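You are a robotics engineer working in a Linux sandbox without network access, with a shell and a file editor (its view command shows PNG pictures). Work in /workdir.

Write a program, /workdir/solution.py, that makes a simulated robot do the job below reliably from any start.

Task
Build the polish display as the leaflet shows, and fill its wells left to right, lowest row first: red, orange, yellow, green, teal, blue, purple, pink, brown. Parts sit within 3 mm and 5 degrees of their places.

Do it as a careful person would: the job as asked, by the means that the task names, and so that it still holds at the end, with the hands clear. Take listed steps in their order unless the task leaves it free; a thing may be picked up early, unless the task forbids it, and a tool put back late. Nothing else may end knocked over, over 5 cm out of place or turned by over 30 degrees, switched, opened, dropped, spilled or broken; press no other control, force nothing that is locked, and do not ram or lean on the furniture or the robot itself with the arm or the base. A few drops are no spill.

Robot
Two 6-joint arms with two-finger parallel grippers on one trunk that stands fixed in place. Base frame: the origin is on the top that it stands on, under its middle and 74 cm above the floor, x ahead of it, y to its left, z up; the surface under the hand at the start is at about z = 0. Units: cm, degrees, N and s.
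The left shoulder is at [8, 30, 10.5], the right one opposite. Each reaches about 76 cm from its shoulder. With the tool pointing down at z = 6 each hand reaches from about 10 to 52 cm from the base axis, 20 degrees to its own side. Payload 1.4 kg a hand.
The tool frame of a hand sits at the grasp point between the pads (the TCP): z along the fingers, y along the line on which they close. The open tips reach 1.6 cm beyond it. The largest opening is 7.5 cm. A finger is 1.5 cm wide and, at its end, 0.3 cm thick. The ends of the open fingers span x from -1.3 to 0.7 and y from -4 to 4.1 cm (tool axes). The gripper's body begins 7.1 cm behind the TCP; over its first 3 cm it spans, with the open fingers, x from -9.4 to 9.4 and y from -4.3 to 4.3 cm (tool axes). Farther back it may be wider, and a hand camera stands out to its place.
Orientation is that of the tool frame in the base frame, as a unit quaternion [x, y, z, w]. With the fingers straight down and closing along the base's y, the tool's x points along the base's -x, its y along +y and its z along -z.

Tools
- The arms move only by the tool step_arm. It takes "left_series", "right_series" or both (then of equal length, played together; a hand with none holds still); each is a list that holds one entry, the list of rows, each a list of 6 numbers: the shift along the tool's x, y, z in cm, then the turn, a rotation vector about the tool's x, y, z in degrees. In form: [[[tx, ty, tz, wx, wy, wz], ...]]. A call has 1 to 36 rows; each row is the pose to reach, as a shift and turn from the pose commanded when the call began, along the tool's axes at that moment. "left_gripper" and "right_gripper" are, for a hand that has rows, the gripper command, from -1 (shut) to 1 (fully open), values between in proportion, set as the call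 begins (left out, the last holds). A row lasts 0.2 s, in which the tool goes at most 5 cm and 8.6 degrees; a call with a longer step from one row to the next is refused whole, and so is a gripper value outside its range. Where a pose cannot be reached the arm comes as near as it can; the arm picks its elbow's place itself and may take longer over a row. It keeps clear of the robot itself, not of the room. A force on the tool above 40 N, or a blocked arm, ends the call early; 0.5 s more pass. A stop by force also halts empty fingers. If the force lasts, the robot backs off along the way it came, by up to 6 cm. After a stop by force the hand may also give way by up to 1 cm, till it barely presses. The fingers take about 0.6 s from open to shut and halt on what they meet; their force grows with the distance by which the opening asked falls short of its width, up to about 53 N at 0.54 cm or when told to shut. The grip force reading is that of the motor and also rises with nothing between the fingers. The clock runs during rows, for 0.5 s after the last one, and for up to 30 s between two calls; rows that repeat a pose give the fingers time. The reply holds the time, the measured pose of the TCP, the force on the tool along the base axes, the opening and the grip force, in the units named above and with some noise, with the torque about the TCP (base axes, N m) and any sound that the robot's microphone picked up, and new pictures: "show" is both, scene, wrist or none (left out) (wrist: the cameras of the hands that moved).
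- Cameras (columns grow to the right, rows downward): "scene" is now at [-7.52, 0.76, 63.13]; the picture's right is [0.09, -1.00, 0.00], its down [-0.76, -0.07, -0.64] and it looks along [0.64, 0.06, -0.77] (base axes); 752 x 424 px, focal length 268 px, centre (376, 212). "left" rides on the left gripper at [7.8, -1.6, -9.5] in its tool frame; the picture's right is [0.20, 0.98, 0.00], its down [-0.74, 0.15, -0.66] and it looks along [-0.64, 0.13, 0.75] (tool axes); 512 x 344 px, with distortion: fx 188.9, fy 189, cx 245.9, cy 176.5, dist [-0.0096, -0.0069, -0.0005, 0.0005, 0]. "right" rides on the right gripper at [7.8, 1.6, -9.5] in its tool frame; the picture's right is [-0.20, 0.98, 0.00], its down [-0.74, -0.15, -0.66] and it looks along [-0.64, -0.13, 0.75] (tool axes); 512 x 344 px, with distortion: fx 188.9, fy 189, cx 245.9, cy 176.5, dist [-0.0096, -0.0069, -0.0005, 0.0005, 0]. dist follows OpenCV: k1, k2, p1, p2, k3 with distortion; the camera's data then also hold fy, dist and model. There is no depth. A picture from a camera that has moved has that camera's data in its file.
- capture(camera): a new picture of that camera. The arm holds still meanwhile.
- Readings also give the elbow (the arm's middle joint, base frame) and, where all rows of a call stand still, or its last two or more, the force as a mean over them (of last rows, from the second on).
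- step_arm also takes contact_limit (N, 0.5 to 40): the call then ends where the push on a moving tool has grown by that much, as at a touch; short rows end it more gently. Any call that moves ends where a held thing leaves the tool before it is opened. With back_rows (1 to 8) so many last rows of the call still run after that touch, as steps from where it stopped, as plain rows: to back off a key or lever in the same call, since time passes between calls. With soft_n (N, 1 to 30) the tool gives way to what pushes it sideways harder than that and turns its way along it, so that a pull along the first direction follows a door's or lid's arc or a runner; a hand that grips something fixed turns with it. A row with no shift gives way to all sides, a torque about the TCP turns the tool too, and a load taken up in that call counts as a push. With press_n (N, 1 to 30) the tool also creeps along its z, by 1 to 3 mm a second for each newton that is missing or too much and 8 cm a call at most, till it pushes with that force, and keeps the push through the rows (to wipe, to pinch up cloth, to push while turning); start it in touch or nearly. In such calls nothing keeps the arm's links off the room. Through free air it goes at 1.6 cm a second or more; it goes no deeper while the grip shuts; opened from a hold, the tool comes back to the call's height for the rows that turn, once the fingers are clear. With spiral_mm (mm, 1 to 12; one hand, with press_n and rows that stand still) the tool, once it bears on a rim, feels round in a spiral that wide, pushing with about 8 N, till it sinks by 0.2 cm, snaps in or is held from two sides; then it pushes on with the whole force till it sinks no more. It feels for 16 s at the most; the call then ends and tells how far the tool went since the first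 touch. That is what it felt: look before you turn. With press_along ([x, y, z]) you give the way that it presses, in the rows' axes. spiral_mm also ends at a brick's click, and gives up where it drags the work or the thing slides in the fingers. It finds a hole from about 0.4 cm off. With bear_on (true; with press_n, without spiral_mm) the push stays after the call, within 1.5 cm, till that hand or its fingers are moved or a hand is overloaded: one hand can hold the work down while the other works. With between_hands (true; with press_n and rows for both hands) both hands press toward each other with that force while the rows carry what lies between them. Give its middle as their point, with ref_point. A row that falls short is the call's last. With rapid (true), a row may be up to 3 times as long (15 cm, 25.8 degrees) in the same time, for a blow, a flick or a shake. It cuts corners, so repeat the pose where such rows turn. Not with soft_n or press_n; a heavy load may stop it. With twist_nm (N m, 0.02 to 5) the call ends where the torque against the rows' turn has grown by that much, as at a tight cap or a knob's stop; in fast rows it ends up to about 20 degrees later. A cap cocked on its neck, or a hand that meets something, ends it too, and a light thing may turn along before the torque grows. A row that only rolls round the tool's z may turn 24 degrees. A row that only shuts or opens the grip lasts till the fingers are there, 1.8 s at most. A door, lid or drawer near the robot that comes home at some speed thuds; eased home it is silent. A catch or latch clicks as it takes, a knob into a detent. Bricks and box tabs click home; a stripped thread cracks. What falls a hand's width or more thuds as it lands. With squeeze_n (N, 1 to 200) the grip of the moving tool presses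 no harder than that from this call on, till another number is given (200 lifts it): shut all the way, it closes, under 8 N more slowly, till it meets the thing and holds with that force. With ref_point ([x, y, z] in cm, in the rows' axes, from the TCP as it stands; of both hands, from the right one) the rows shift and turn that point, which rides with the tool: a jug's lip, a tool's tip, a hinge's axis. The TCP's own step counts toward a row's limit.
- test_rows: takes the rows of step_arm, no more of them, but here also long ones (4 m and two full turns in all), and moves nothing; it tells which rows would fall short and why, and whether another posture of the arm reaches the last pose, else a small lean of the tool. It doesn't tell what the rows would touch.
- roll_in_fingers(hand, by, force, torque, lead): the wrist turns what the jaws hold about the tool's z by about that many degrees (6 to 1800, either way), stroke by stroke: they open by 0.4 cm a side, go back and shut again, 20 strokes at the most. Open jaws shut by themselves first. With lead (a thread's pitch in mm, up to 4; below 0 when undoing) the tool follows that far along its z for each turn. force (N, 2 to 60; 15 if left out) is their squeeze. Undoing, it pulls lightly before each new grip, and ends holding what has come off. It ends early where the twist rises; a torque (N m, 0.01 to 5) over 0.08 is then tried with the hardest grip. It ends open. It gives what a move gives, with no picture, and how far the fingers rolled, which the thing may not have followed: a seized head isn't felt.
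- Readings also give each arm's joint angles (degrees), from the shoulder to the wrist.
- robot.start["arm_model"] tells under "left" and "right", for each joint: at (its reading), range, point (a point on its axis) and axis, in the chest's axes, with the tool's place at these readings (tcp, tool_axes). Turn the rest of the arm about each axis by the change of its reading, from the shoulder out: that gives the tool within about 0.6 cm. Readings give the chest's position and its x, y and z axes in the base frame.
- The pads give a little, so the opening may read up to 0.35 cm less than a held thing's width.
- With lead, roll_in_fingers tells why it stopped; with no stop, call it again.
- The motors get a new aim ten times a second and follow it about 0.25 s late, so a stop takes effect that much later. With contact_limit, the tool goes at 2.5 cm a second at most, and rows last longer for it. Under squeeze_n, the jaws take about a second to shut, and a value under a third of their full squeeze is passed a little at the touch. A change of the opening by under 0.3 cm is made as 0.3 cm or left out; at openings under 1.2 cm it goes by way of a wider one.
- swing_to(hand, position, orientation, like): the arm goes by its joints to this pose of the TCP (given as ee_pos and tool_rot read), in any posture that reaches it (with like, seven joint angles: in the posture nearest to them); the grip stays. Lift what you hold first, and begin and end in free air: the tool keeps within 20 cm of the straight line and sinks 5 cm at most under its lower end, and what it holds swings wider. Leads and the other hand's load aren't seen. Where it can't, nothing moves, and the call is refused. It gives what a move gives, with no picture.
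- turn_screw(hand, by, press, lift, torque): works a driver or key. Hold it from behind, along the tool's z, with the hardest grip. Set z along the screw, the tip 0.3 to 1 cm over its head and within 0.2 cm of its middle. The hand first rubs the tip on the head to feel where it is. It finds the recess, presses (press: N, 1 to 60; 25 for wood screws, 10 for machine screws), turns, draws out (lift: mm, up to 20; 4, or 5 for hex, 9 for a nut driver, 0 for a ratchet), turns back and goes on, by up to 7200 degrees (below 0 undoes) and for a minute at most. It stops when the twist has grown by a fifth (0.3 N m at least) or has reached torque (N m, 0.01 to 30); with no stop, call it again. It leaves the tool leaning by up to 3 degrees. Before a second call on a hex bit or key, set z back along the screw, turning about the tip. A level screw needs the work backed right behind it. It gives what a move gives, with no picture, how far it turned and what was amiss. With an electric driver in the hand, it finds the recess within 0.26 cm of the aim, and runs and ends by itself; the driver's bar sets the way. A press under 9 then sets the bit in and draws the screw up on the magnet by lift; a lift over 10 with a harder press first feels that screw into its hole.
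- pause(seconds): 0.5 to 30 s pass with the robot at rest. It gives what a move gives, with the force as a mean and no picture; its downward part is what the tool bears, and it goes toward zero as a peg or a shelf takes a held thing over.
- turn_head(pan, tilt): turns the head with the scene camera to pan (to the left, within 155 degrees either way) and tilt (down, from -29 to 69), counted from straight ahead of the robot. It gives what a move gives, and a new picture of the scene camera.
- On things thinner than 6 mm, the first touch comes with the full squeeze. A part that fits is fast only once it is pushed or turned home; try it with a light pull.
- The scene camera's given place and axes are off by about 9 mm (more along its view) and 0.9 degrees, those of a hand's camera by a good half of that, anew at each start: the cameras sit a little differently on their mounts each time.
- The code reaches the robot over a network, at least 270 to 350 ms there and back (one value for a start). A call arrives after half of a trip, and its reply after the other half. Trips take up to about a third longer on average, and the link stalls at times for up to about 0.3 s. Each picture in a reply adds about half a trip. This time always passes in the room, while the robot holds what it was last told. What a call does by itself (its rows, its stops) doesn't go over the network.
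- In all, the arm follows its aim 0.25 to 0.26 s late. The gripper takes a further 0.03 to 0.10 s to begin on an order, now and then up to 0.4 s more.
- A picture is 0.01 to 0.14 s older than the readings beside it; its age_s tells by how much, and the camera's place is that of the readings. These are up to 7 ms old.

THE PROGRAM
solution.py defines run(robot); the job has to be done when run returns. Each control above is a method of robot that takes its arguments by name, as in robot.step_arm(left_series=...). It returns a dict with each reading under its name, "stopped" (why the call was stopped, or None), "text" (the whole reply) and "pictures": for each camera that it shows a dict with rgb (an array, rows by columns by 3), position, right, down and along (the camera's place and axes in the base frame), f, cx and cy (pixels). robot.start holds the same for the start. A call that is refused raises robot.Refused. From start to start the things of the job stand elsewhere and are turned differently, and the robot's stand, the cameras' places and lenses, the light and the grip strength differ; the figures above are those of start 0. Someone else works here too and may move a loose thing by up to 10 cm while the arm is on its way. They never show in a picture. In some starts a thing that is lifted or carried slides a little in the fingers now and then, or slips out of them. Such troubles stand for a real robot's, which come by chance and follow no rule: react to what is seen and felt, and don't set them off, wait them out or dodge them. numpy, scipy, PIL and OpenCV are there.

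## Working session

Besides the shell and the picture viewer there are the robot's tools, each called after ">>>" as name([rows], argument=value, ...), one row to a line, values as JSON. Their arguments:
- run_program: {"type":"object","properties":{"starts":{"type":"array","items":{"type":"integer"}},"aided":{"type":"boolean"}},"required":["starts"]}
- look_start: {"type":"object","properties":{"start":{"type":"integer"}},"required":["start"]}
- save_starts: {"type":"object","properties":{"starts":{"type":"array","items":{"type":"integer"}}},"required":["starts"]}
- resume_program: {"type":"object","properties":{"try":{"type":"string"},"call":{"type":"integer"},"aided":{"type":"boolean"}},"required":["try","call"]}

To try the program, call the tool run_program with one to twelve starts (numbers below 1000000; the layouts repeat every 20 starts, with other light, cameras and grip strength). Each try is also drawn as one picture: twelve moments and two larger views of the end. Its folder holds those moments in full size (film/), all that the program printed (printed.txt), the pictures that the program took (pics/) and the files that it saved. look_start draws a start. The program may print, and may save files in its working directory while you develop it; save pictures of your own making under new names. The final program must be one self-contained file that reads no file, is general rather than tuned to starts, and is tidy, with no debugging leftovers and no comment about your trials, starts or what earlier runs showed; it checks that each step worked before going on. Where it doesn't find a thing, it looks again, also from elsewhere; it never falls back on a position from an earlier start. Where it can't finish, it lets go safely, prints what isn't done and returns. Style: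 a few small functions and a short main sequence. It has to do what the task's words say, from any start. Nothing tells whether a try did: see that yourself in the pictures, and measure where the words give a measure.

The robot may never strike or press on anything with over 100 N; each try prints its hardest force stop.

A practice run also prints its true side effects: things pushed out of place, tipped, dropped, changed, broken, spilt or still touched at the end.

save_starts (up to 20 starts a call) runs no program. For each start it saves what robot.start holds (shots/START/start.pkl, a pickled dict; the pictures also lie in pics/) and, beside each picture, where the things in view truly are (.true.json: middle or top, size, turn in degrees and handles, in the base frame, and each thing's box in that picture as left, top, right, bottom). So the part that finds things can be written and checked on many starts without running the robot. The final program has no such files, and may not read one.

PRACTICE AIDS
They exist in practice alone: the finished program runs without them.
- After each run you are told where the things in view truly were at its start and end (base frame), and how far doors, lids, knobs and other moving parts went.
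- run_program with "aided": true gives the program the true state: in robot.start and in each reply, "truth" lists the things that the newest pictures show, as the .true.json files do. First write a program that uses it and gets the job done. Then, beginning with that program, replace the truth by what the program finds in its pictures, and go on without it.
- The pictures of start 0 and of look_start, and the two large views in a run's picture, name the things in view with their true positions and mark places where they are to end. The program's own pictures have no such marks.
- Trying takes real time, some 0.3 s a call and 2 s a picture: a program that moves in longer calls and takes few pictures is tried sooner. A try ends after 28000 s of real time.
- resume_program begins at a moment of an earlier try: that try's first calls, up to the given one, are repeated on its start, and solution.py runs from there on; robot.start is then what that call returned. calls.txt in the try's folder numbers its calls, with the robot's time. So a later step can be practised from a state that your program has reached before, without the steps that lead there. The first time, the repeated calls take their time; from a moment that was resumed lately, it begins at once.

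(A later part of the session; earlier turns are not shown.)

```bash
cd /workdir && cat dev/src/10_poses.py dev/src/20_shapes.py
```

```text
"""Builds the polish display and fills its wells.

Every part is followed in the pictures by its edges, in one Kalman filter that also learns where the
arms and cameras truly are. Grips, views and paths are planned against that model of the table.
Lengths are in cm. A part's frame lies at the middle of its underside, with x to the back, y to the
left and z up as it sits in the finished display.
"""
import itertools

import cv2
import numpy as np
from scipy.optimize import linear_sum_assignment
from scipy.spatial import ConvexHull
from scipy.spatial.transform import Rotation

inv, norm = np.linalg.inv, np.linalg.norm
X, Y, Z = np.eye(3)
DEG = np.pi / 180
RANDOM = np.random.default_rng(0)


# ---------------------------------------------------------------- poses

def pose(rotation, position):
    T = np.eye(4)
    T[:3, :3], T[:3, 3] = rotation, position
    return T


def shift(x=0., y=0., z=0.):
    return pose(np.eye(3), (x, y, z))


def turn(axis, degrees):
    """The turn about a unit axis; an array of angles gives an array of poses."""
    a = np.asarray(degrees, float)[..., None, None] * DEG
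    K = np.zeros((4, 4))
    K[:3, :3] = np.cross(np.eye(3), axis)
    return np.eye(4) + np.sin(a) * K + (1 - np.cos(a)) * (K @ K)


def about(point, T):
    """The motion T, with its turn taken about the point."""
    return shift(*point) @ T @ shift(*-np.asarray(point, float))


def to_pose(step):
    """The pose of a step: a shift and a rotation vector in radians."""
    return pose(cv2.Rodrigues(np.array(step[3:], float))[0], step[:3])


def to_step(T):
    return np.r_[T[:3, 3], Rotation.from_matrix(T[:3, :3]).as_rotvec()]


def adjoint(T):
    R = T[:3, :3]
    return np.block([[R, np.cross(T[:3, 3], R.T).T], [np.zeros((3, 3)), R]])


def apply(T, points):
    return np.asarray(points, float) @ np.swapaxes(T[..., :3, :3], -1, -2) + (T[..., None, :3, 3] if T.ndim > 2 else T[:3, 3])


def unit(v):
    return v / (norm(v, axis=-1, keepdims=True) + 1e-12)


def gap(A, B):
    """How far apart two poses are, in cm and in degrees."""
    step = to_step(inv(A) @ B)
    return norm(step[:3]), norm(step[3:]) / DEG


def between(A, B, cm=1., degrees=3.):
    """Poses on the straight way from A to B, without A, in steps no longer than given."""
    step = to_step(inv(A) @ B)
    n = int(max(norm(step[:3]) / cm, norm(step[3:]) / DEG / degrees)) + 1
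    return [A @ to_pose(step * i / n) for i in range(1, n + 1)]


def spread(cm, degrees):
    """Six standard deviations of a pose, each given once or for x, y and z."""
    return np.r_[np.ones(3) * cm, np.ones(3) * degrees * DEG]


# ---------------------------------------------------------------- the arms' build

DOWN = turn(Y, 180)
UPPER_ARM, FOREARM, WRIST = 26.4, 25.23, 7.39
LINKS = (shift(6, 0, 10.5), shift(x=2), shift(z=UPPER_ARM), shift(x=FOREARM), shift(z=-WRIST), shift())
AXES = (Z, Y, Y, Y, X, Z)
TOOL = DOWN @ shift(4.4, 0, 16.64)
JOINT_LOW = np.array([-130, -80, -101.7, -164.2, -88, -118])
JOINT_HIGH = np.array([130, 118, 71.2, 11.7, 88, 118])
SHOULDER_Y = 30.


def chain(joints, side):
    """The frames of the six links and of the tool; side is 1 for the left arm and -1 for the right."""
    frames = [shift(y=side * SHOULDER_Y)]
    for i, (link, axis) in enumerate(zip(LINKS, AXES)):
        frames.append(frames[-1] @ link @ turn(axis, joints[..., i]))
    return frames[1:] + [frames[-1] @ TOOL]


def solve_joints(tool, side):
    """The joint angles of a tool pose or an array of them; NaN where it is out of reach."""
    wrist = tool @ inv(TOOL)
    x, y, z = np.moveaxis(wrist[..., :3, 3] - (6, side * SHOULDER_Y, 10.5), -1, 0)
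    heading = np.arctan2(y, x)
    M = turn(Z, -heading / DEG) @ wrist
    lean = np.arctan2(M[..., 0, 2], M[..., 2, 2])
    x, z = np.hypot(x, y) - 2 + WRIST * np.sin(lean), z + WRIST * np.cos(lean)
    with np.errstate(invalid='ignore'):
        bend = np.arccos((x * x + z * z - UPPER_ARM ** 2 - FOREARM ** 2) / (2 * UPPER_ARM * FOREARM))
    shoulder = np.arctan2(x, z) - np.arctan2(FOREARM * np.sin(bend), UPPER_ARM + FOREARM * np.cos(bend))
    elbow = bend - np.pi / 2
    return np.stack([heading, shoulder, elbow, lean - shoulder - elbow, -np.arcsin(np.clip(M[..., 1, 2], -1, 1)),
                     np.arctan2(M[..., 1, 0], M[..., 1, 1])], -1) / DEG


# ---------------------------------------------------------------- shapes

def box(x, y, z):
    """A box from its three ranges; a single number is a size about zero."""
    return np.array([(-r / 2, r / 2) if np.isscalar(r) else r for r in (x, y, z)], float)


def corners(b):
    return np.array(list(itertools.product(*b)))


def planes(points):
    """The six faces of a box or wedge with these corners, as rows (normal, offset)."""
    return np.unique(ConvexHull(points).equations.round(4), axis=0)


def spaced(low, high, step):
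    return np.linspace(low, high, max(2, int(np.ceil((high - low) / step)) + 1))


def skin(boxes, step=.8):
    """Points all over the faces of boxes."""
    grids = [np.stack(np.meshgrid(*(spaced(*r, step) for r in b), indexing='ij'), -1).reshape(-1, 3) for b in boxes]
    return np.vstack([g[((g == b[:, 0]) | (g == b[:, 1])).any(1)] for g, b in zip(grids, boxes)])


def edge(a, b, face1, face2, radius=0., tone=0, rim=0, step=.3):
    """Points along an edge, as rows: place, direction, the normals of its two faces, its rounding, the index of
    the tone that it bounds, and whether it is a rim (seen on face 1, which is lighter than what lies toward face 2)
    or shows only as an outline."""
    a, b = np.array(a, float), np.array(b, float)
    n = max(2, round(norm(b - a) / step))
    places = a + (b - a) * ((np.arange(n)[:, None] + 1) / (n + 1))
    return np.c_[places, np.tile(np.r_[unit(b - a), face1, face2, radius, tone, rim], (n, 1))]


def outline(boxes, radius=0., step=.3):
    """The outer edges of boxes that touch each other."""
    rows = []
    for b in boxes:
        for k, s, t in itertools.product(range(3), (0, 1), (0, 1)):
            i, j = (k + 1) % 3, (k + 2) % 3
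            ends = np.zeros((2, 3))
            ends[:, k] = b[k] + (radius, -radius)
            ends[:, i], ends[:, j] = b[i, s] - (2 * s - 1) * radius, b[j, t] - (2 * t - 1) * radius
            e = edge(*ends, np.eye(3)[i] * (2 * s - 1), np.eye(3)[j] * (2 * t - 1), radius, step=step)
            touching = sum(((e[:, :3] > o[:, 0] - .1) & (e[:, :3] < o[:, 1] + .1)).all(1) for o in boxes)
            rows.append(e[touching == 1])
    return np.vstack(rows)


def rim(x, y, length, width, z, hole, inset=0., step=.3):
    """The edges of a rectangle on a light top: the top's own border, or that of a darker hole in it."""
    rows = []
    for out, reach, along, half in ((X, length / 2, Y, width / 2), (Y, width / 2, X, length / 2)):
        for s in (-1, 1):
            middle, run = (x, y, z) + s * reach * out, (half - inset) * along
            rows.append(edge(middle - run, middle + run, Z, -s * out if hole else s * out, rim=1, step=step))
    return np.vstack(rows)


def cylinder(radius, low, high, tone):
    """The outline of an upright cylinder and of its top."""
    rows = [edge((0, 0, low), (0, 0, high), a, b, radius, tone) for a, b in ((X, Y), (Y, -X), (-X, -Y), (-Y, X))]
    for out in turn(Z, np.arange(0, 360, 20))[:, :3, 0]:
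        rows.append([np.r_[radius * out + high * Z, np.cross(Z, out), Z, out, 0, tone, 0]])
    return np.vstack(rows)


class Shape:
    def __init__(self, boxes, edges):
        self.boxes, self.edges = np.array(boxes), np.vstack(edges)
        self.planes = np.array([planes(corners(b)) for b in boxes])
        self.balls = np.pad(skin(boxes), ((0, 0), (0, 1)))
        self.bounds = np.c_[self.boxes[..., 0].min(0), self.boxes[..., 1].max(0)]
        self.middle = self.bounds.mean(1)


SLOT_Y, SLOT_FLOOR, FOOT_TOP, TRAY_TOP = 8.8, .52, 1.8, .8
TAB_HEIGHT, WELL_FLOOR, SHELF_TOP, BOTTLE_SHOULDER = 1.2, .4, 1.6, 3.2
WELL_Y = (5.2, 0., -5.2)
# The steps of a panel from front to back: their ends and height, and the middle, length and top of the tab on each.
STEPS = ((-9.2, -7.4, 2.3, -8.4, .8, 3.4), (-7.4, -2.4, 3.7, -4.9, 2., 4.9), (-2.4, 2.6, 7.2, .1, 2., 8.4),
         (2.6, 7.6, 10.7, 5.1, 2., 11.9), (7.6, 9.2, 19., 8.4, .8, 20.1))
PANEL_BOXES = [b for front, back, height, x, length, top in STEPS for b in (
    box((front, back), .8, (0, height)), box((x - length / 2, x + length / 2), .8, (height, top)))]
BOTTLE_BODY = box(2.6, 2.6, (0, BOTTLE_SHOULDER))
TABLE, POLE = box(300, 300, (-30, TRAY_TOP)), box((-9, 2.5), 7, (0, 70))

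FOOT = Shape([box(20, 22, (0, FOOT_TOP))],
             [rim(0, 0, 20, 22, FOOT_TOP, False, .6, .8), edge((-9.24, -4.5, FOOT_TOP), (-9.24, 4.5, FOOT_TOP), Z, -X, rim=1, step=.6)]
             + [rim(0, y, 18.44, .84, FOOT_TOP, True, step=.4) for y in (-SLOT_Y, SLOT_Y)])
PANEL = Shape(PANEL_BOXES, [outline(PANEL_BOXES)])
SHELF = Shape([box(4.2, 20.6, (0, SHELF_TOP))],
              [rim(0, 0, 4.2, 20.6, SHELF_TOP, False, .3, .5)] + [rim(0, y, 2.68, 2.68, SHELF_TOP, True, step=.4) for y in WELL_Y]
              + [rim(0, y, 2.06, .86, SHELF_TOP, True) for y in (-SLOT_Y, SLOT_Y)])
RAIL = Shape([box(1.6, 20.6, (0, 1.8))], [outline([box(1.6, 20.6, (0, 1.8))], .08)])
HEADER = Shape([box(1.6, 20.6, (0, 3.6))], [outline([box(1.6, 20.6, (0, 3.6))], .08)])
BOTTLE = Shape([BOTTLE_BODY, box(1.4, 1.4, (BOTTLE_SHOULDER, 6.4))],
               [outline([BOTTLE_BODY], .2, .2), cylinder(.7, BOTTLE_SHOULDER + .3, 6.4, 1)])

# The finger on the tool's +y side, with its inner face at y = 0: its sections from tip to root, each as z, the
# far and the near x, and the inner and the outer y; and the line that its camera sees around it.
FINGER_SECTIONS = np.array([(1.55, -.6, .6, 0, .27), (-1.2, -3.3, .6, 0, .75), (-5, -8, .7, .3, 2.4), (-7.1, -9.4, .7, .3, 2.4)])
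FINGER_LINE = np.array([(-3.27, .1, -1.5), (-.6, 0, 1.55), (.6, 0, 1.52), (.6, .27, 1.52), (.6, .75, -1.17), (.6, 2, -4.2)])
FULL_OPENING = 7.5


def finger_edges(opening):
    """The outline of both fingers, in the form that seen_edges() gives."""
    inward = ((1, 1, -1), (0, 1, -1), -Z, -Y, -Y)
    rows = np.vstack([edge(a, b, way, (0, 0, 0), step=.2)[:, :10] for a, b, way in zip(FINGER_LINE, FINGER_LINE[1:], inward)])
    rows[:, 1] += opening / 2
    return np.vstack([rows, rows * np.r_[np.tile((1, -1, 1), 3), 1]])


class Body:
    """A moving part of the robot: solids that hide and block, and balls (middle, radius) that may bump."""

    def __init__(self, solids, balls):
        self.planes, self.balls = np.array([planes(points) for points in solids]), np.array(balls, float)


def finger(side):
    def section(z, far, near, inner, outer, step):
        return [(x, side * y, z, 0) for x in spaced(far, near, step) for y in spaced(inner, outer, step)]
    pairs = list(zip(FINGER_SECTIONS, FINGER_SECTIONS[1:]))
    return Body([np.array(section(*a, 99) + section(*b, 99))[:, :3] for a, b in pairs],
                [ball for a, b in pairs for cut in np.linspace(a, b, 4) for ball in section(*cut, .8 if a[0] > 0 else 1.3)])


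def rods(*specs):
    """A body of rods, each given by its two ends and its radius."""
    return Body([corners(np.c_[np.minimum(a, b) - r, np.maximum(a, b) + r]) for a, b, r in specs],
                [(*p, r) for a, b, r in specs for p in np.linspace(a, b, int(1.5 * norm(np.subtract(b, a)) / r) + 1)])


FINGERS = {1: finger(1), -1: finger(-1)}
PALM_BOX = box((-9.4, .7), 9.4, (-10, -6.1))
PALM = Body([corners(PALM_BOX)], np.pad(skin([PALM_BOX], 1.3), ((0, 0), (0, 1))))
CAMERA_MOUNT = {s: pose(Rotation.from_matrix([(.2025 * s, -.7391, -.6424), (.9793, .1525 * s, .1333 * s), (0, -.656, .7547)]).as_matrix(),
                        (7.78, -1.615 * s, -9.5)) for s in (1, -1)}
CAMERA_BODY = {s: rods(((8.7, -1.8 * s, -10.5), (8.7, -1.8 * s, -10.5), 1.8), ((0, -s, -11.7), (7, -s, -11.7), 1.2)) for s in (1, -1)}
# The links, by the index of their frame in chain().
LINK_BODIES = {0: rods(((0, 0, -7), (0, 0, 0), 5.5)), 1: rods(((0, 0, 2), (0, 0, UPPER_ARM), 4.5)), 2: rods(((0, 0, .7), (FOREARM, 0, .7), 4.2)),
               3: rods(((4, 0, -WRIST), (7, 0, -WRIST), 3.6)), 5: rods(((0, 0, 1), (0, 0, -5), 3.2))}
```

```bash
cd /workdir && cat dev/src/30_vision.py dev/src/40_world.py
```

```text
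# ---------------------------------------------------------------- pictures

# Hue in degrees, its tolerance, and the saturation at which a colour begins.
HUES = {'red': (0, 11, .55), 'orange': (22, 8, .66), 'yellow': (51, 8, .62), 'green': (122, 20, .5), 'teal': (183, 16, .5),
        'blue': (228, 16, .5), 'purple': (283, 18, .5), 'pink': (336, 16, .25), 'brown': (22, 13, .55), 'gold': (41, 10, .66)}


def ramp(value, middle, width):
    return np.clip((value - middle) / width + .5, 0, 1)


def sample(image, pixels):
    """The image's values at an array of pixels, zero outside it."""
    flat = pixels.reshape(-1, 2).astype(np.float32)
    rows = np.resize(flat, (len(flat) // 1024 + 1, 1024, 2))
    values = cv2.remap(image, rows, None, cv2.INTER_LINEAR).reshape(-1, *image.shape[2:])
    return values[:len(flat)].reshape(pixels.shape[:-1] + image.shape[2:])


class Picture:
    def __init__(self, data, camera):
        self.camera = camera
        self.focal, self.centre = np.array([data['f'], data.get('fy', data['f'])]), np.array([data['cx'], data['cy']])
        self.distortion = np.array(data.get('dist', np.zeros(5)), float)
        rgb = data['rgb'].astype(np.float32)
        self.size = np.array(rgb.shape[1::-1])
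        plain = rgb[(rgb.min(2) > .72 * rgb.max(2)) & (rgb.min(2) > 60)]
        cast = np.median(plain / plain.mean(1, keepdims=True), 0) if len(plain) > 500 else 1
        self.rgb = (rgb / cast * 200 / np.percentile(rgb.mean(2), 97)).astype(np.float32)
        self.hsv = cv2.cvtColor(self.rgb, cv2.COLOR_RGB2HSV)
        self.cache = {}

    def project(self, points):
        """The pixels of points in the camera's frame."""
        x, y = np.moveaxis(points[..., :2] / np.maximum(points[..., 2:], .5), -1, 0)
        k1, k2, p1, p2, k3 = self.distortion
        r = np.minimum(x * x + y * y, 3.5)
        scale = 1 + r * (k1 + r * (k2 + r * k3))
        bent = x * scale + 2 * p1 * x * y + p2 * (r + 2 * x * x), y * scale + p1 * (r + 2 * y * y) + 2 * p2 * x * y
        return np.stack(bent, -1) * self.focal + self.centre

    def rays(self, pixels):
        flat = cv2.undistortPoints(((pixels - self.centre) / self.focal).reshape(-1, 1, 2), np.eye(3), self.distortion)
        return np.c_[flat[:, 0], np.ones(len(flat))]

    def contains(self, points, border=3):
        pixels = self.project(points)
        return (pixels > border).all(-1) & (pixels < self.size - 1 - border).all(-1) & (points[..., 2] > 2)

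    def tone(self, name):
        """How much each pixel has of a tone, from 0 to about 1."""
        if name not in self.cache:
            hue, saturation, value = np.moveaxis(self.hsv, 2, 0)
            if name == 'white':
                amount = self.rgb.min(2) / 160
            elif name == 'black':
                amount = 1 - self.rgb[..., 1] / 130
            else:
                middle, tolerance, least = HUES[name]
                off = np.abs((hue - middle + 180) % 360 - 180)
                amount = ramp(-off, -tolerance, tolerance) * ramp(saturation, least, .25) * ramp(value, 30, 30)
                if name in ('brown', 'orange'):
                    amount = amount * ramp(value * (1 if name == 'orange' else -1), 115 if name == 'orange' else -115, 50)
            self.cache[name] = amount.astype(np.float32)
        return self.cache[name]

    def slopes(self, name, blur):
        """The gradient of a tone, or with no name of the colours, scaled so that a step of 1 gives about 1."""
        if (name, blur) not in self.cache:
            image = cv2.GaussianBlur(self.tone(name) if name else self.rgb / 200, (0, 0), blur)
            self.cache[name, blur] = [cv2.Sobel(image, -1, *d) * np.hypot(blur, .8) * .31 for d in ((1, 0), (0, 1))]
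        return self.cache[name, blur]

    def slope(self, name, blur, pixels, normals):
        du, dv = (sample(image, pixels) for image in self.slopes(name, blur))
        return du * normals[..., 0] + dv * normals[..., 1] if name else du * normals[..., :1] + dv * normals[..., 1:]


def hidden(eye, points, solids):
    """Which points lie in or behind convex solids, given by their planes."""
    at_eye = solids[..., :3] @ eye + solids[..., 3]
    rate = (solids[..., :3] @ (points - eye).T).astype(np.float32)
    with np.errstate(divide='ignore', invalid='ignore'):
        crossing = -at_eye[..., None].astype(np.float32) / rate
    enter = np.where(rate < 0, crossing, 0).max(1)
    leave = np.where(rate >= 0, crossing, 1).min(1)
    return ((np.maximum(enter, 0) < np.minimum(leave, 1))).any(0)


def grown(solids, margin):
    return solids - (0, 0, 0, margin)


def seen_edges(shape, eye):
    """The edge points of a shape that show from the eye: place, direction, way toward more of the tone, tone index."""
    e = shape.edges
    place, along, face1, face2, radius, is_rim = e[:, :3], e[:, 3:6], e[:, 6:9], e[:, 9:12], e[:, 12:13], e[:, 14] > 0
    view = unit(eye - place)
    facing1, facing2 = (face1 * view).sum(1), (face2 * view).sum(1)
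    out = unit(np.cross(along, view))
    out *= np.sign((out * (face1 + face2)).sum(1))[:, None]
    out[is_rim] = face2[is_rim]
    place = place + radius * out
    shows = np.where(is_rim, facing1 > .15, facing1 * facing2 < 0) & (np.abs((along * view).sum(1)) < .97)
    shows[shows] = ~hidden(eye, place[shows] + .03 * out[shows], grown(shape.planes, -.05 - .6 * radius.max()))
    return np.c_[place, along, -out, e[:, 13]][shows]


class EdgeFit:
    """Fits the pose of a shape before a camera to one picture, from a guess and its covariance."""

    def __init__(self, picture, edges, tones, guess, covariance):
        self.picture, self.tones, self.guess, self.covariance = picture, tones, guess, covariance
        pixels = picture.project(apply(guess, edges[:, :3]))
        self.edges = edges[np.unique(np.c_[pixels // 2.5, edges[:, 6:9].round()], axis=0, return_index=True)[1]]

    def lay(self, step):
        """The edges' pixels, their normals and the pixels' derivatives by a further step."""
        T, project, places = self.guess @ to_pose(step), self.picture.project, self.edges[:, :3]
        points = apply(T, places)
        pixels = project(points)
        by_shift = np.stack([(project(points + .01 * d) - pixels) * 100 for d in T[:3, :3].T], -1)
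        along, inward = (np.einsum('nij,nj->ni', by_shift, self.edges[:, k:k + 3]) for k in (3, 6))
        normals = unit(along[:, ::-1] * (1, -1))
        normals *= np.sign((normals * inward).sum(1))[:, None]
        return pixels, normals, np.concatenate([by_shift, np.cross(places[:, None], by_shift)], -1)

    def tone_slope(self, blur, pixels, normals):
        slope = np.zeros(pixels.shape[:-1], np.float32)
        for index, tone in enumerate(self.tones):
            these = self.edges[:, 9] == index
            if these.any():
                slope[these] = self.picture.slope(tone, blur, pixels[these], normals[these, None])
        return slope

    def starts(self):
        """The likeliest few steps, found by drawing from the covariance and closing in."""
        pixels, normals, derivative = self.lay(np.zeros(6))
        root = np.linalg.cholesky(self.covariance + np.eye(6) * 1e-12)
        moves = derivative @ root
        doubt = np.sqrt((moves ** 2).sum((1, 2)).mean())
        if doubt < 1.2:
            return [np.zeros(6)]
        draws = RANDOM.normal(size=(int(min(2500, 150 * doubt)), 6)) * 1.2
        for blur in (3, 2, 1.2)[int(doubt < 5):]:
            slope = self.tone_slope(blur, pixels[:, None] + np.swapaxes(moves @ draws.T, 1, 2), normals)
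            best = draws[np.argsort(.3 * (draws ** 2).sum(1) - np.tanh(slope * 5).sum(0))[:25]]
            draws = np.vstack([best, best[RANDOM.integers(25, size=500)] + RANDOM.normal(size=(500, 6)) * min(.5, .8 * blur / doubt)])
        return [root @ draw for draw in best[[0, 2, 8]]]

    def offsets(self, pixels, normals, reach):
        """How far along each normal the picture's edge lies, and how clear it is (0 to 1)."""
        d = np.arange(-reach - 1, reach + 1.1, .5)
        line = pixels[:, None] + d[:, None] * normals[:, None]
        slope = self.tone_slope(.7, line, normals)
        strength = slope if self.tones[0] in ('white', 'black') else norm(self.picture.slope(None, .7, line, normals[:, None]), axis=-1)
        before, peak, after = strength[:, :-4], strength[:, 2:-2], strength[:, 4:]
        is_peak = (peak >= strength[:, 1:-3]) & (peak > strength[:, 3:-1])
        clear = np.minimum(slope[:, 2:-2], peak * 2) * is_peak
        pick = np.arange(len(pixels)), (clear * np.exp(-.5 * (d[2:-2] / reach) ** 2)).argmax(1)
        fine = .5 * (before - after)[pick] / np.minimum((before - 2 * peak + after)[pick], -1e-6)
        return d[2:-2][pick[1]] + np.clip(fine, -.5, .5), ramp(clear[pick], .11, .14)

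    def settle(self, step):
        """From a first step: the share of the edges found, and the fit's information matrix and vector."""
        prior = inv(self.covariance + np.eye(6) * 1e-12)
        for reach in (3.5, 2.5, 2, 1.5):
            pixels, normals, derivative = self.lay(step)
            offset, clear = self.offsets(pixels, normals, reach)
            rows = np.einsum('ni,nij->nj', normals, derivative)
            target = offset + rows @ step
            for _ in range(3):
                miss = target - rows @ step
                weight = clear / (1 + (miss / (.4 * reach)) ** 2) ** 2 / .6 ** 2
                information, vector = rows.T @ (rows * weight[:, None]), rows.T @ (weight * target)
                step = np.linalg.solve(information + prior, vector)
        found = (clear > .2) & (np.abs(target - rows @ step) < 1)
        return found.mean() - .3 * step @ prior @ step / len(found), information, vector, step

    def best(self):
        return max((self.settle(step) for step in self.starts()), key=lambda fit: fit[0])


# ---------------------------------------------------------------- the estimate of where everything is

class Filter:
    """One Kalman filter over the errors of all frames."""

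    def __init__(self):
        self.covariance, self.blocks = np.zeros((0, 0)), []

    def add(self, owner, deviations):
        n, m = len(self.covariance), len(deviations)
        self.covariance = np.pad(self.covariance, (0, m))
        self.covariance[n:, n:] = np.diag(deviations ** 2)
        self.blocks.append((owner, slice(n, n + m)))
        return slice(n, n + m)

    def fade(self, block, keep, deviations):
        """Keeps a share of what is known about a block and adds new doubt."""
        keep = np.ones(len(deviations)) * keep
        self.covariance[block] *= keep[:, None]
        self.covariance[:, block] *= keep
        self.covariance[block, block] += np.diag(deviations ** 2)

    def relation(self, frame, base):
        """The pose of a frame in a base, its derivative by the errors, and its covariance."""
        T = frame.pose()
        derivative = adjoint(inv(T)) @ (frame.twists() - base.twists())
        return inv(base.pose()) @ T, derivative, derivative @ self.covariance @ derivative.T

    def correct(self, derivative, information, vector):
        cross = self.covariance @ derivative.T
        gain = cross @ inv(np.eye(6) + information @ derivative @ cross)
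        self.covariance -= gain @ information @ cross.T
        self.covariance = (self.covariance + self.covariance.T) / 2
        for owner, block in self.blocks:
            owner.nudge((gain @ vector)[block])

    def tie(self, frame, base, wanted, deviations):
        """Takes it as measured that a frame has the wanted pose in a base."""
        T, derivative, _ = self.relation(frame, base)
        information = np.diag(deviations ** -2.)
        self.correct(derivative, information, information @ to_step(inv(T) @ wanted))


class Known:
    """A frame whose pose in the robot's base frame is not in doubt."""

    def __init__(self, filter):
        self.filter, self.place = filter, np.eye(4)

    def pose(self):
        return self.place

    def twists(self):
        return np.zeros((6, len(self.filter.covariance)))


class Frame:
    """An uncertain pose that rides on a parent."""

    def __init__(self, parent, local, deviations):
        self.filter, self.parent, self.local = parent.filter, parent, local
        self.block = self.filter.add(self, deviations)

    def pose(self):
        return self.parent.pose() @ self.local

    def twists(self):
        twists = self.parent.twists()
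        twists[:, self.block] += adjoint(self.pose())
        return twists

    def nudge(self, step):
        self.local = self.local @ to_pose(step)

    def loosen(self, deviations):
        self.filter.fade(self.block, 1, deviations)

    def reset(self, parent, local, deviations):
        self.parent, self.local = parent, local
        self.filter.fade(self.block, 0, deviations)

    def attach(self, parent):
        """Lets the frame ride on another parent from where it is."""
        self.local, derivative, _ = self.filter.relation(self, parent)
        self.parent, covariance = parent, self.filter.covariance
        covariance[self.block] = derivative @ covariance
        covariance[:, self.block] = covariance @ derivative.T


class Thing(Frame):
    def __init__(self, name, shape, tones, parent, local, deviations):
        super().__init__(parent, local, deviations)
        self.name, self.shape, self.tones = name, shape, tones

    def solids(self):
        return self.shape.planes @ inv(self.pose())

    def middle(self):
        return apply(self.pose(), self.shape.middle)


class Hand:
    """The true pose of a tool: its reading, with each joint off by an offset, a sag under weight and some play."""
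    OFFSET = np.array([.7, .7, .9, 2., 2.2, 2.5])
    SAG = np.array([0, .03, .15, .2, .55, 1.])
    PLAY = np.array([.09, .05, .07, .1, .12, .18])
    MASSES = ((1, (0, 0, 13), 1.2), (2, (13, 0, 0), 1.), (3, (2, 0, -4), .4), (4, (0, 0, 0), .4), (6, (-3, 0, -9), .8))

    def __init__(self, ground, side):
        self.filter, self.side = ground.filter, side
        self.stand = Frame(ground, shift(6, side * SHOULDER_Y), spread(.15, .2))
        self.errors = np.r_[np.zeros(6), self.SAG, np.zeros(6)]
        self.block = self.filter.add(self, np.r_[self.OFFSET, self.SAG * .6, self.PLAY])
        self.joints = None

    def take(self, reading):
        """Takes a new reading of the tool's pose; the play is drawn anew in the joints that have moved."""
        joints = solve_joints(reading, self.side)
        if self.joints is not None:
            keep = np.exp(-np.abs(joints - self.joints) / 2.5)
            self.errors[12:] *= keep
            self.filter.fade(self.block, np.r_[np.ones(12), keep], np.r_[np.zeros(12), self.PLAY * np.sqrt(1 - keep ** 2)])
        self.reading, self.joints, self.mix = reading, joints, self.mixing(joints)

    def mixing(self, joints):
        """The matrix that turns the errors into degrees at each joint."""
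        frames, torques = chain(joints, self.side), np.zeros(6)
        for link, point, mass in self.MASSES:
            place = apply(frames[link], point)
            for j in range(min(link + 1, 6)):
                (x, y, _), axis = place - frames[j][:3, 3], frames[j][:3, :3] @ AXES[j]
                torques[j] += .098 * mass * (x * axis[1] - y * axis[0])
        return np.hstack([np.eye(6), np.diag(torques), np.eye(6)])

    def misplacement(self):
        return self.stand.pose() @ shift(-6, -self.side * SHOULDER_Y)

    def true_joints(self):
        return self.joints + self.mix @ self.errors

    def frames(self, joints=None):
        """The frames of the links and the tool, as they are or at other true joint angles."""
        return self.misplacement() @ np.array(chain(self.true_joints() if joints is None else joints, self.side))

    def pose(self):
        return self.frames()[6]

    def twists(self):
        frames = self.frames()[:6]
        axes = np.einsum('nij,nj->ni', frames[:, :3, :3], AXES)
        twists = self.stand.twists()
        twists[:, self.block] = np.c_[np.cross(frames[:, :3, 3], axes), axes].T @ self.mix * DEG
        return twists

    def nudge(self, step):
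        self.errors += step

    def solve(self, tools):
        """The true joint angles of true poses of the tool."""
        return solve_joints(inv(self.misplacement()) @ tools, self.side)

    def joint_room(self, joints):
        """Degrees left to the nearest joint limit."""
        joints = joints - self.errors[:6]
        return np.nan_to_num(np.minimum(joints - JOINT_LOW, JOINT_HIGH - joints).min(-1), nan=-99)

    def readings_at(self, joints):
        """The poses that the motors read at a series of true joint angles."""
        return chain(np.array([q - self.mixing(q) @ self.errors for q in joints]), self.side)[6]
```

```bash
cd /workdir && cat dev/src/50_robot.py dev/src/60_plan.py
```

```text
# ---------------------------------------------------------------- the robot and what it sees

class Arm(Hand):
    def __init__(self, world, name, side):
        super().__init__(world.ground, side)
        self.world, self.name, self.held = world, name, None
        self.mount = Frame(self, CAMERA_MOUNT[side], spread(.38, .4))
        self.camera = Frame(self.mount, np.eye(4), spread(0, 0))
        self.read(world.robot.start)
        self.command, self.free_moves = self.reading, 1

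    def read(self, reply):
        self.take(pose(Rotation.from_quat(reply[self.name + '_tool_rot']).as_matrix(), reply[self.name + '_ee_pos']))
        self.opening, self.force = reply[self.name + '_width'], np.array(reply[self.name + '_wrist_force'])

    def hand_bodies(self, tool, opening):
        """The parts of the hand with their poses."""
        return [(FINGERS[s], tool @ shift(y=s * opening / 2)) for s in (1, -1)] + [(PALM, tool), (CAMERA_BODY[self.side], tool)]

    def bodies(self, frames, opening):
        return self.hand_bodies(frames[6], opening) + [(body, frames[k]) for k, body in LINK_BODIES.items()]

    def solids(self, joints=None, opening=None):
        return np.vstack([body.planes @ inv(T) for body, T in self.bodies(self.frames(joints), opening or self.opening)])

    def play(self, readings, opening=None, touching=False, **options):
        """Takes the tool through poses as the motors read them, and keeps track of the pose now commanded."""
        rows = [(to_step(inv(self.command) @ T) / spread(1, 1)).tolist() for T in readings]
        if opening is not None:
            options[self.name + '_gripper'] = float(np.clip(2 * opening / FULL_OPENING - 1, -1, 1))
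        reply = self.world.take(self.world.robot.step_arm(**{self.name + '_series': [rows]}, **options))
        self.command = readings[-1]
        if reply['stopped'] or 'press_n' in options or gap(self.command, self.reading)[0] > 1:
            self.command, self.free_moves = self.reading, 0
        elif not touching:
            # The tool comes to rest a little off its command, and differently each time.
            self.free_moves += 1
            self.command = self.command @ to_pose(to_step(inv(self.command) @ self.reading) * max(.2, 1 / self.free_moves))
        return reply

    def follow(self, tools, **options):
        """Takes the tool through true poses."""
        return self.play(self.readings_at(self.solve(np.array(tools))), **options)

    def set_opening(self, opening):
        return self.play([self.command] * 2, opening, touching=True)


class World:
    def __init__(self, robot):
        self.robot, self.filter, self.things = robot, Filter(), []
        self.ground, self.neck = Known(self.filter), Known(self.filter)
        self.furniture = [planes(corners(b)) for b in (TABLE, POLE)]
        self.head = Frame(self.neck, np.eye(4), spread((.5, .5, .8), .6))
        self.left, self.right = self.arms = Arm(self, 'left', 1), Arm(self, 'right', -1)
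        self.take(robot.start)

    def take(self, reply):
        """Takes in the readings and pictures of a reply."""
        self.pictures = {}
        for arm in self.arms:
            if arm.name + '_ee_pos' in reply:
                arm.read(reply)
            if arm.name in reply['pictures']:
                arm.camera.reset(arm.mount, np.eye(4), spread(.02, .07))
                self.pictures[arm] = arm.lens = Picture(reply['pictures'][arm.name], arm.camera)
        if 'scene' in reply['pictures']:
            data = reply['pictures']['scene']
            self.neck.place = pose(Rotation.from_matrix(np.c_[data['right'], data['down'], data['along']]).as_matrix(), data['position'])
            self.pictures[self.head] = Picture(data, self.head)
        return reply

    def other(self, arm):
        return self.right if arm is self.left else self.left

    def solids(self, without=()):
        """The furniture and the things that no hand holds."""
        skip = (*without, *(arm.held for arm in self.arms))
        return np.vstack([self.furniture] + [thing.solids() for thing in self.things if thing not in skip])

    def fit(self, picture, frame, edges, tones, least=.55):
        """Finds edges that ride on a frame in the picture and corrects the estimate; gives the share found."""
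        guess, derivative, covariance = self.filter.relation(frame, picture.camera)
        fit = EdgeFit(picture, edges, tones, guess, covariance)
        share, information, vector, step = fit.best()
        if share > least:
            # However many edges there are, blur and shading leave a bias of some tenths of a pixel.
            middle = edges[:, :3].mean(0)
            bias = norm(apply(guess, middle)) * .2 / picture.focal[0]
            lever = adjoint(shift(*middle))
            floor = lever @ np.diag(spread(bias, bias / norm(edges[:, :3].std(0)) / DEG) ** 2) @ lever.T
            soften = inv(np.eye(6) + information @ floor)
            self.filter.correct(derivative, soften @ information, soften @ vector)
        return share

    def edges_in_view(self, picture, thing):
        T, camera = thing.pose(), picture.camera.pose()
        edges = seen_edges(thing.shape, apply(inv(T), camera[:3, 3]))
        edges = edges[picture.contains(apply(inv(camera) @ T, edges[:, :3]))]
        solids = [grown(other.solids(), -.05 if other.parent is not self.ground else .1) for other in self.things if other is not thing]
        for arm in self.arms:
            own = picture.camera is arm.camera
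            solids.append(grown(np.delete(arm.solids(), (7, 8), 0), .1) if own else grown(arm.solids(), .4))
        return edges[~hidden(camera[:3, 3], apply(T, edges[:, :3]), np.vstack(solids))]

    def observe(self, things):
        """Fits things to the newest pictures; gives the best share of its edges found for each that was in view."""
        shares = {}
        for thing in things:
            for picture in self.pictures.values():
                edges = self.edges_in_view(picture, thing)
                if len(edges) >= 15:
                    shares[thing] = max(shares.get(thing, 0), self.fit(picture, thing, edges, thing.tones))
        return shares

    def look(self, arms, things):
        """Takes pictures with the hands' cameras, once the arms have come to rest, and fits things to them."""
        self.take(self.robot.step_arm(**{arm.name + '_series': [[[0.] * 6] * 2] for arm in arms}, show='wrist'))
        return self.observe(things)

    def calibrate(self, arm):
        """Finds how the hand's camera sits, from the open fingers in its newest picture."""
        return self.fit(self.pictures[arm], arm, finger_edges(arm.opening), ('black',), .8)
# ---------------------------------------------------------------- planning

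def distances(points, solids):
    """How far points lie outside solids, at least; solids are (..., 6, 4) and points (..., n, 3)."""
    return (points @ np.swapaxes(solids[..., :3], -1, -2) + solids[..., None, :, 3]).max(-1)


def clearance(bodies, solids, enough=3.):
    """For bodies, each with an array of poses, the room left to the solids at each pose."""
    room = np.full(len(bodies[0][1]), float(enough))
    for body, poses in bodies:
        points, radii = body.balls[:, :3], body.balls[:, 3]
        middle = points.mean(0)
        rough = distances(poses[:, :3] @ np.r_[middle, 1], solids) - (norm(points - middle, axis=1) + radii).max()
        solid, at = np.nonzero(rough < np.minimum(room, enough))
        for i in range(0, len(at), 500):
            near = (solids[solid[i:i + 500]] @ poses[at[i:i + 500]]).astype(np.float32)
            fine = (near @ np.c_[points, np.ones(len(points))].T.astype(np.float32)).max(1) - radii
            np.minimum.at(room, at[i:i + 500], fine.min(1))
    return room


class Trouble(Exception):
    """A step that didn't work."""


def room_at(arm, joints, solids, opening, load=None, enough=3.):
    """The room that an arm has at a series of joint angles, to solids and to itself; load is a shape and its pose in the hand."""
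    frames = arm.frames(joints)
    bodies = arm.bodies(frames, opening) + ([(load[0], frames[6] @ load[1])] if load else [])
    room = clearance(bodies[:4] + bodies[5:], solids, enough)
    for k in (0, 1):
        ends = [(body, inv(frames[k]) @ T) for body, T in bodies[:4] + bodies[7:]]
        room = np.minimum(room, clearance(ends, LINK_BODIES[k].planes, enough) + .5)
    return room


def surroundings(arm, without=()):
    """All that an arm must keep clear of as things stand."""
    other = arm.world.other(arm)
    return np.vstack([arm.world.solids(without), other.solids()] + ([other.held.solids()] if other.held else []))


def load_of(arm):
    return arm.held and (arm.held.shape, arm.held.local)


def sweep(arm, start, goal, cm):
    """Joint angles from start to goal, in steps in which no part of the hand goes much farther than cm."""
    tools = arm.frames(np.linspace(start, goal, 7))[6]
    tips = apply(tools, [(0, 0, 8), (9, 0, -10), (-9, 0, -10), (0, 10, 0)])
    return np.linspace(start, goal, int(6 * norm(np.diff(tips, axis=0), axis=-1).max() / cm) + 2)


def find_route(arm, goal, opening, margin):
    """Joint angles between which the arm can go straight, from where it is to the goal; None if none are found."""
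    start, solids, load = arm.true_joints(), surroundings(arm), load_of(arm)
    ends = np.array([start, goal])
    end_room, end_places = room_at(arm, ends, solids, opening, load), arm.frames(ends)[6][:, :3, 3]

    def is_free(a, b):
        joints = sweep(arm, a, b, 1.6)
        away = norm(arm.frames(joints)[6][:, None, :3, 3] - end_places, axis=-1)
        need = np.minimum(margin, (end_room - .25 + .12 * away).min(1))
        return all((room_at(arm, joints[k::3], solids, opening, load, margin) >= need[k::3]).all() for k in range(min(3, len(joints))))

    def shorten(route):
        last = next(k for k in range(len(route) - 1, 0, -1) if k == 1 or is_free(route[0], route[k]))
        return [route[0]] + (shorten(route[last:]) if last < len(route) - 1 else [route[-1]])

    if is_free(start, goal):
        return [start, goal]
    trees = [[start]], [[goal]]
    for attempt in range(400):
        own, other = trees[attempt % 2], trees[1 - attempt % 2]
        branch = own[RANDOM.integers(len(own))]
        tool = arm.frames(branch[-1])[6]
        if attempt % 6 < 4:
            via = arm.solve(shift(*RANDOM.normal((-2, 0, 6), 4)) @ tool @ to_pose(RANDOM.normal(size=6) * spread(0, 12) - (0, 0, 2, 0, 0, 0)))
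        else:
            via = branch[-1] + RANDOM.uniform(0, .6) * (other[0][0] - branch[-1]) + RANDOM.normal((0, -8, -12, 0, 0, 0), 12)
        if arm.joint_room(via) > 2 and is_free(branch[-1], via):
            own.append(branch + [via])
            for partner in sorted(other, key=lambda b: norm(b[-1] - via))[:2]:
                if is_free(via, partner[-1]):
                    return shorten((own[-1] + partner[::-1])[::-1 if attempt % 2 else 1])
    return None


def travel(arm, goal, opening=None):
    """Takes the arm through free air to true joint angles."""
    widest = max(arm.opening, opening or 0)
    route = find_route(arm, goal, widest, 2.5) or find_route(arm, goal, widest, 1.2)
    if not route:
        raise Trouble(f'no free way for the {arm.name} arm')
    for a, b in zip(route, route[1:]):
        steps = len(sweep(arm, a, b, 3.)) + int(np.abs(b - a).max() / 12)
        while True:
            share = np.linspace(0, 1, steps + 1)
            readings = arm.readings_at(a + (b - a) * ((share + share * share * (3 - 2 * share)) / 2)[:, None])
            readings[0] = arm.command
            if (np.max([gap(*pair) for pair in zip(readings[1:], readings[2:])] + [(0, 0)], axis=0) < (4.5, 8)).all():
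                break
            steps += 2
        for first in range(1, len(readings), 36):
            if arm.play(readings[first:first + 36], opening)['stopped']:
                raise Trouble(f'the {arm.name} arm was stopped on its way')


def view_doubt(arm, joints, targets, solids, point):
    """How unsure one picture from these joint angles would leave things near a point; targets are shapes with their poses."""
    camera, lens = arm.frames(joints)[6] @ CAMERA_MOUNT[arm.side], arm.lens
    solids = np.vstack([solids, grown(np.delete(arm.solids(joints), (7, 8), 0), .6)])
    doubt = 0
    for shape, T in targets:
        edges = seen_edges(shape, apply(inv(T), camera[:3, 3]))[::2]
        edges = edges[lens.contains(apply(inv(camera) @ T, edges[:, :3]), 20)]
        others = [other.planes @ inv(U) for other, U in targets if U is not T]
        edges = edges[~hidden(camera[:3, 3], apply(T, edges[:, :3]), np.vstack([solids] + [grown(o, -.05) for o in others]))]
        _, normals, derivative = EdgeFit(lens, edges, (), inv(camera) @ T, None).lay(np.zeros(6))
        rows = np.einsum('ni,nij->nj', normals, derivative) @ adjoint(shift(*apply(inv(T), point)))
        doubt += np.diag(inv(rows.T @ rows + np.diag(spread(.5, 3) ** -2.))) @ (1, 1, 1, 20, 20, 20)
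    return doubt


def find_view(arm, targets, point, solids, keep_clear=None):
    """The joint angles from which the hand's camera best sees shapes at their poses, near a point."""
    n = 3000
    way = unit(RANDOM.normal(size=(n, 3)))
    way[:, 2] = -np.abs(way[:, 2])
    right = unit(np.cross(Z, way) + RANDOM.normal(size=(n, 3)) * .3)
    down = unit(np.cross(way, right))
    cameras = np.tile(np.eye(4), (n, 1, 1))
    cameras[:, :3] = np.stack([np.cross(down, way), down, way, point - way * RANDOM.uniform(14, 32, (n, 1))], -1)
    joints = arm.solve(cameras @ turn(X, RANDOM.uniform(-32, -18, n)) @ inv(CAMERA_MOUNT[arm.side]))
    joints = np.vstack([arm.true_joints(), joints[arm.joint_room(joints) > 4][:400]])
    blocking = np.vstack([solids] + [shape.planes @ inv(T) for shape, T in targets] + ([] if keep_clear is None else [keep_clear]))
    joints = joints[room_at(arm, joints, blocking, arm.opening, load_of(arm), 3.) > 2.9][:60]
    if not len(joints):
        raise Trouble(f'no view for the {arm.name} camera')
    return min(joints, key=lambda q: view_doubt(arm, q, targets, solids, point) * (1 + norm(q - arm.true_joints()) / 400))
```

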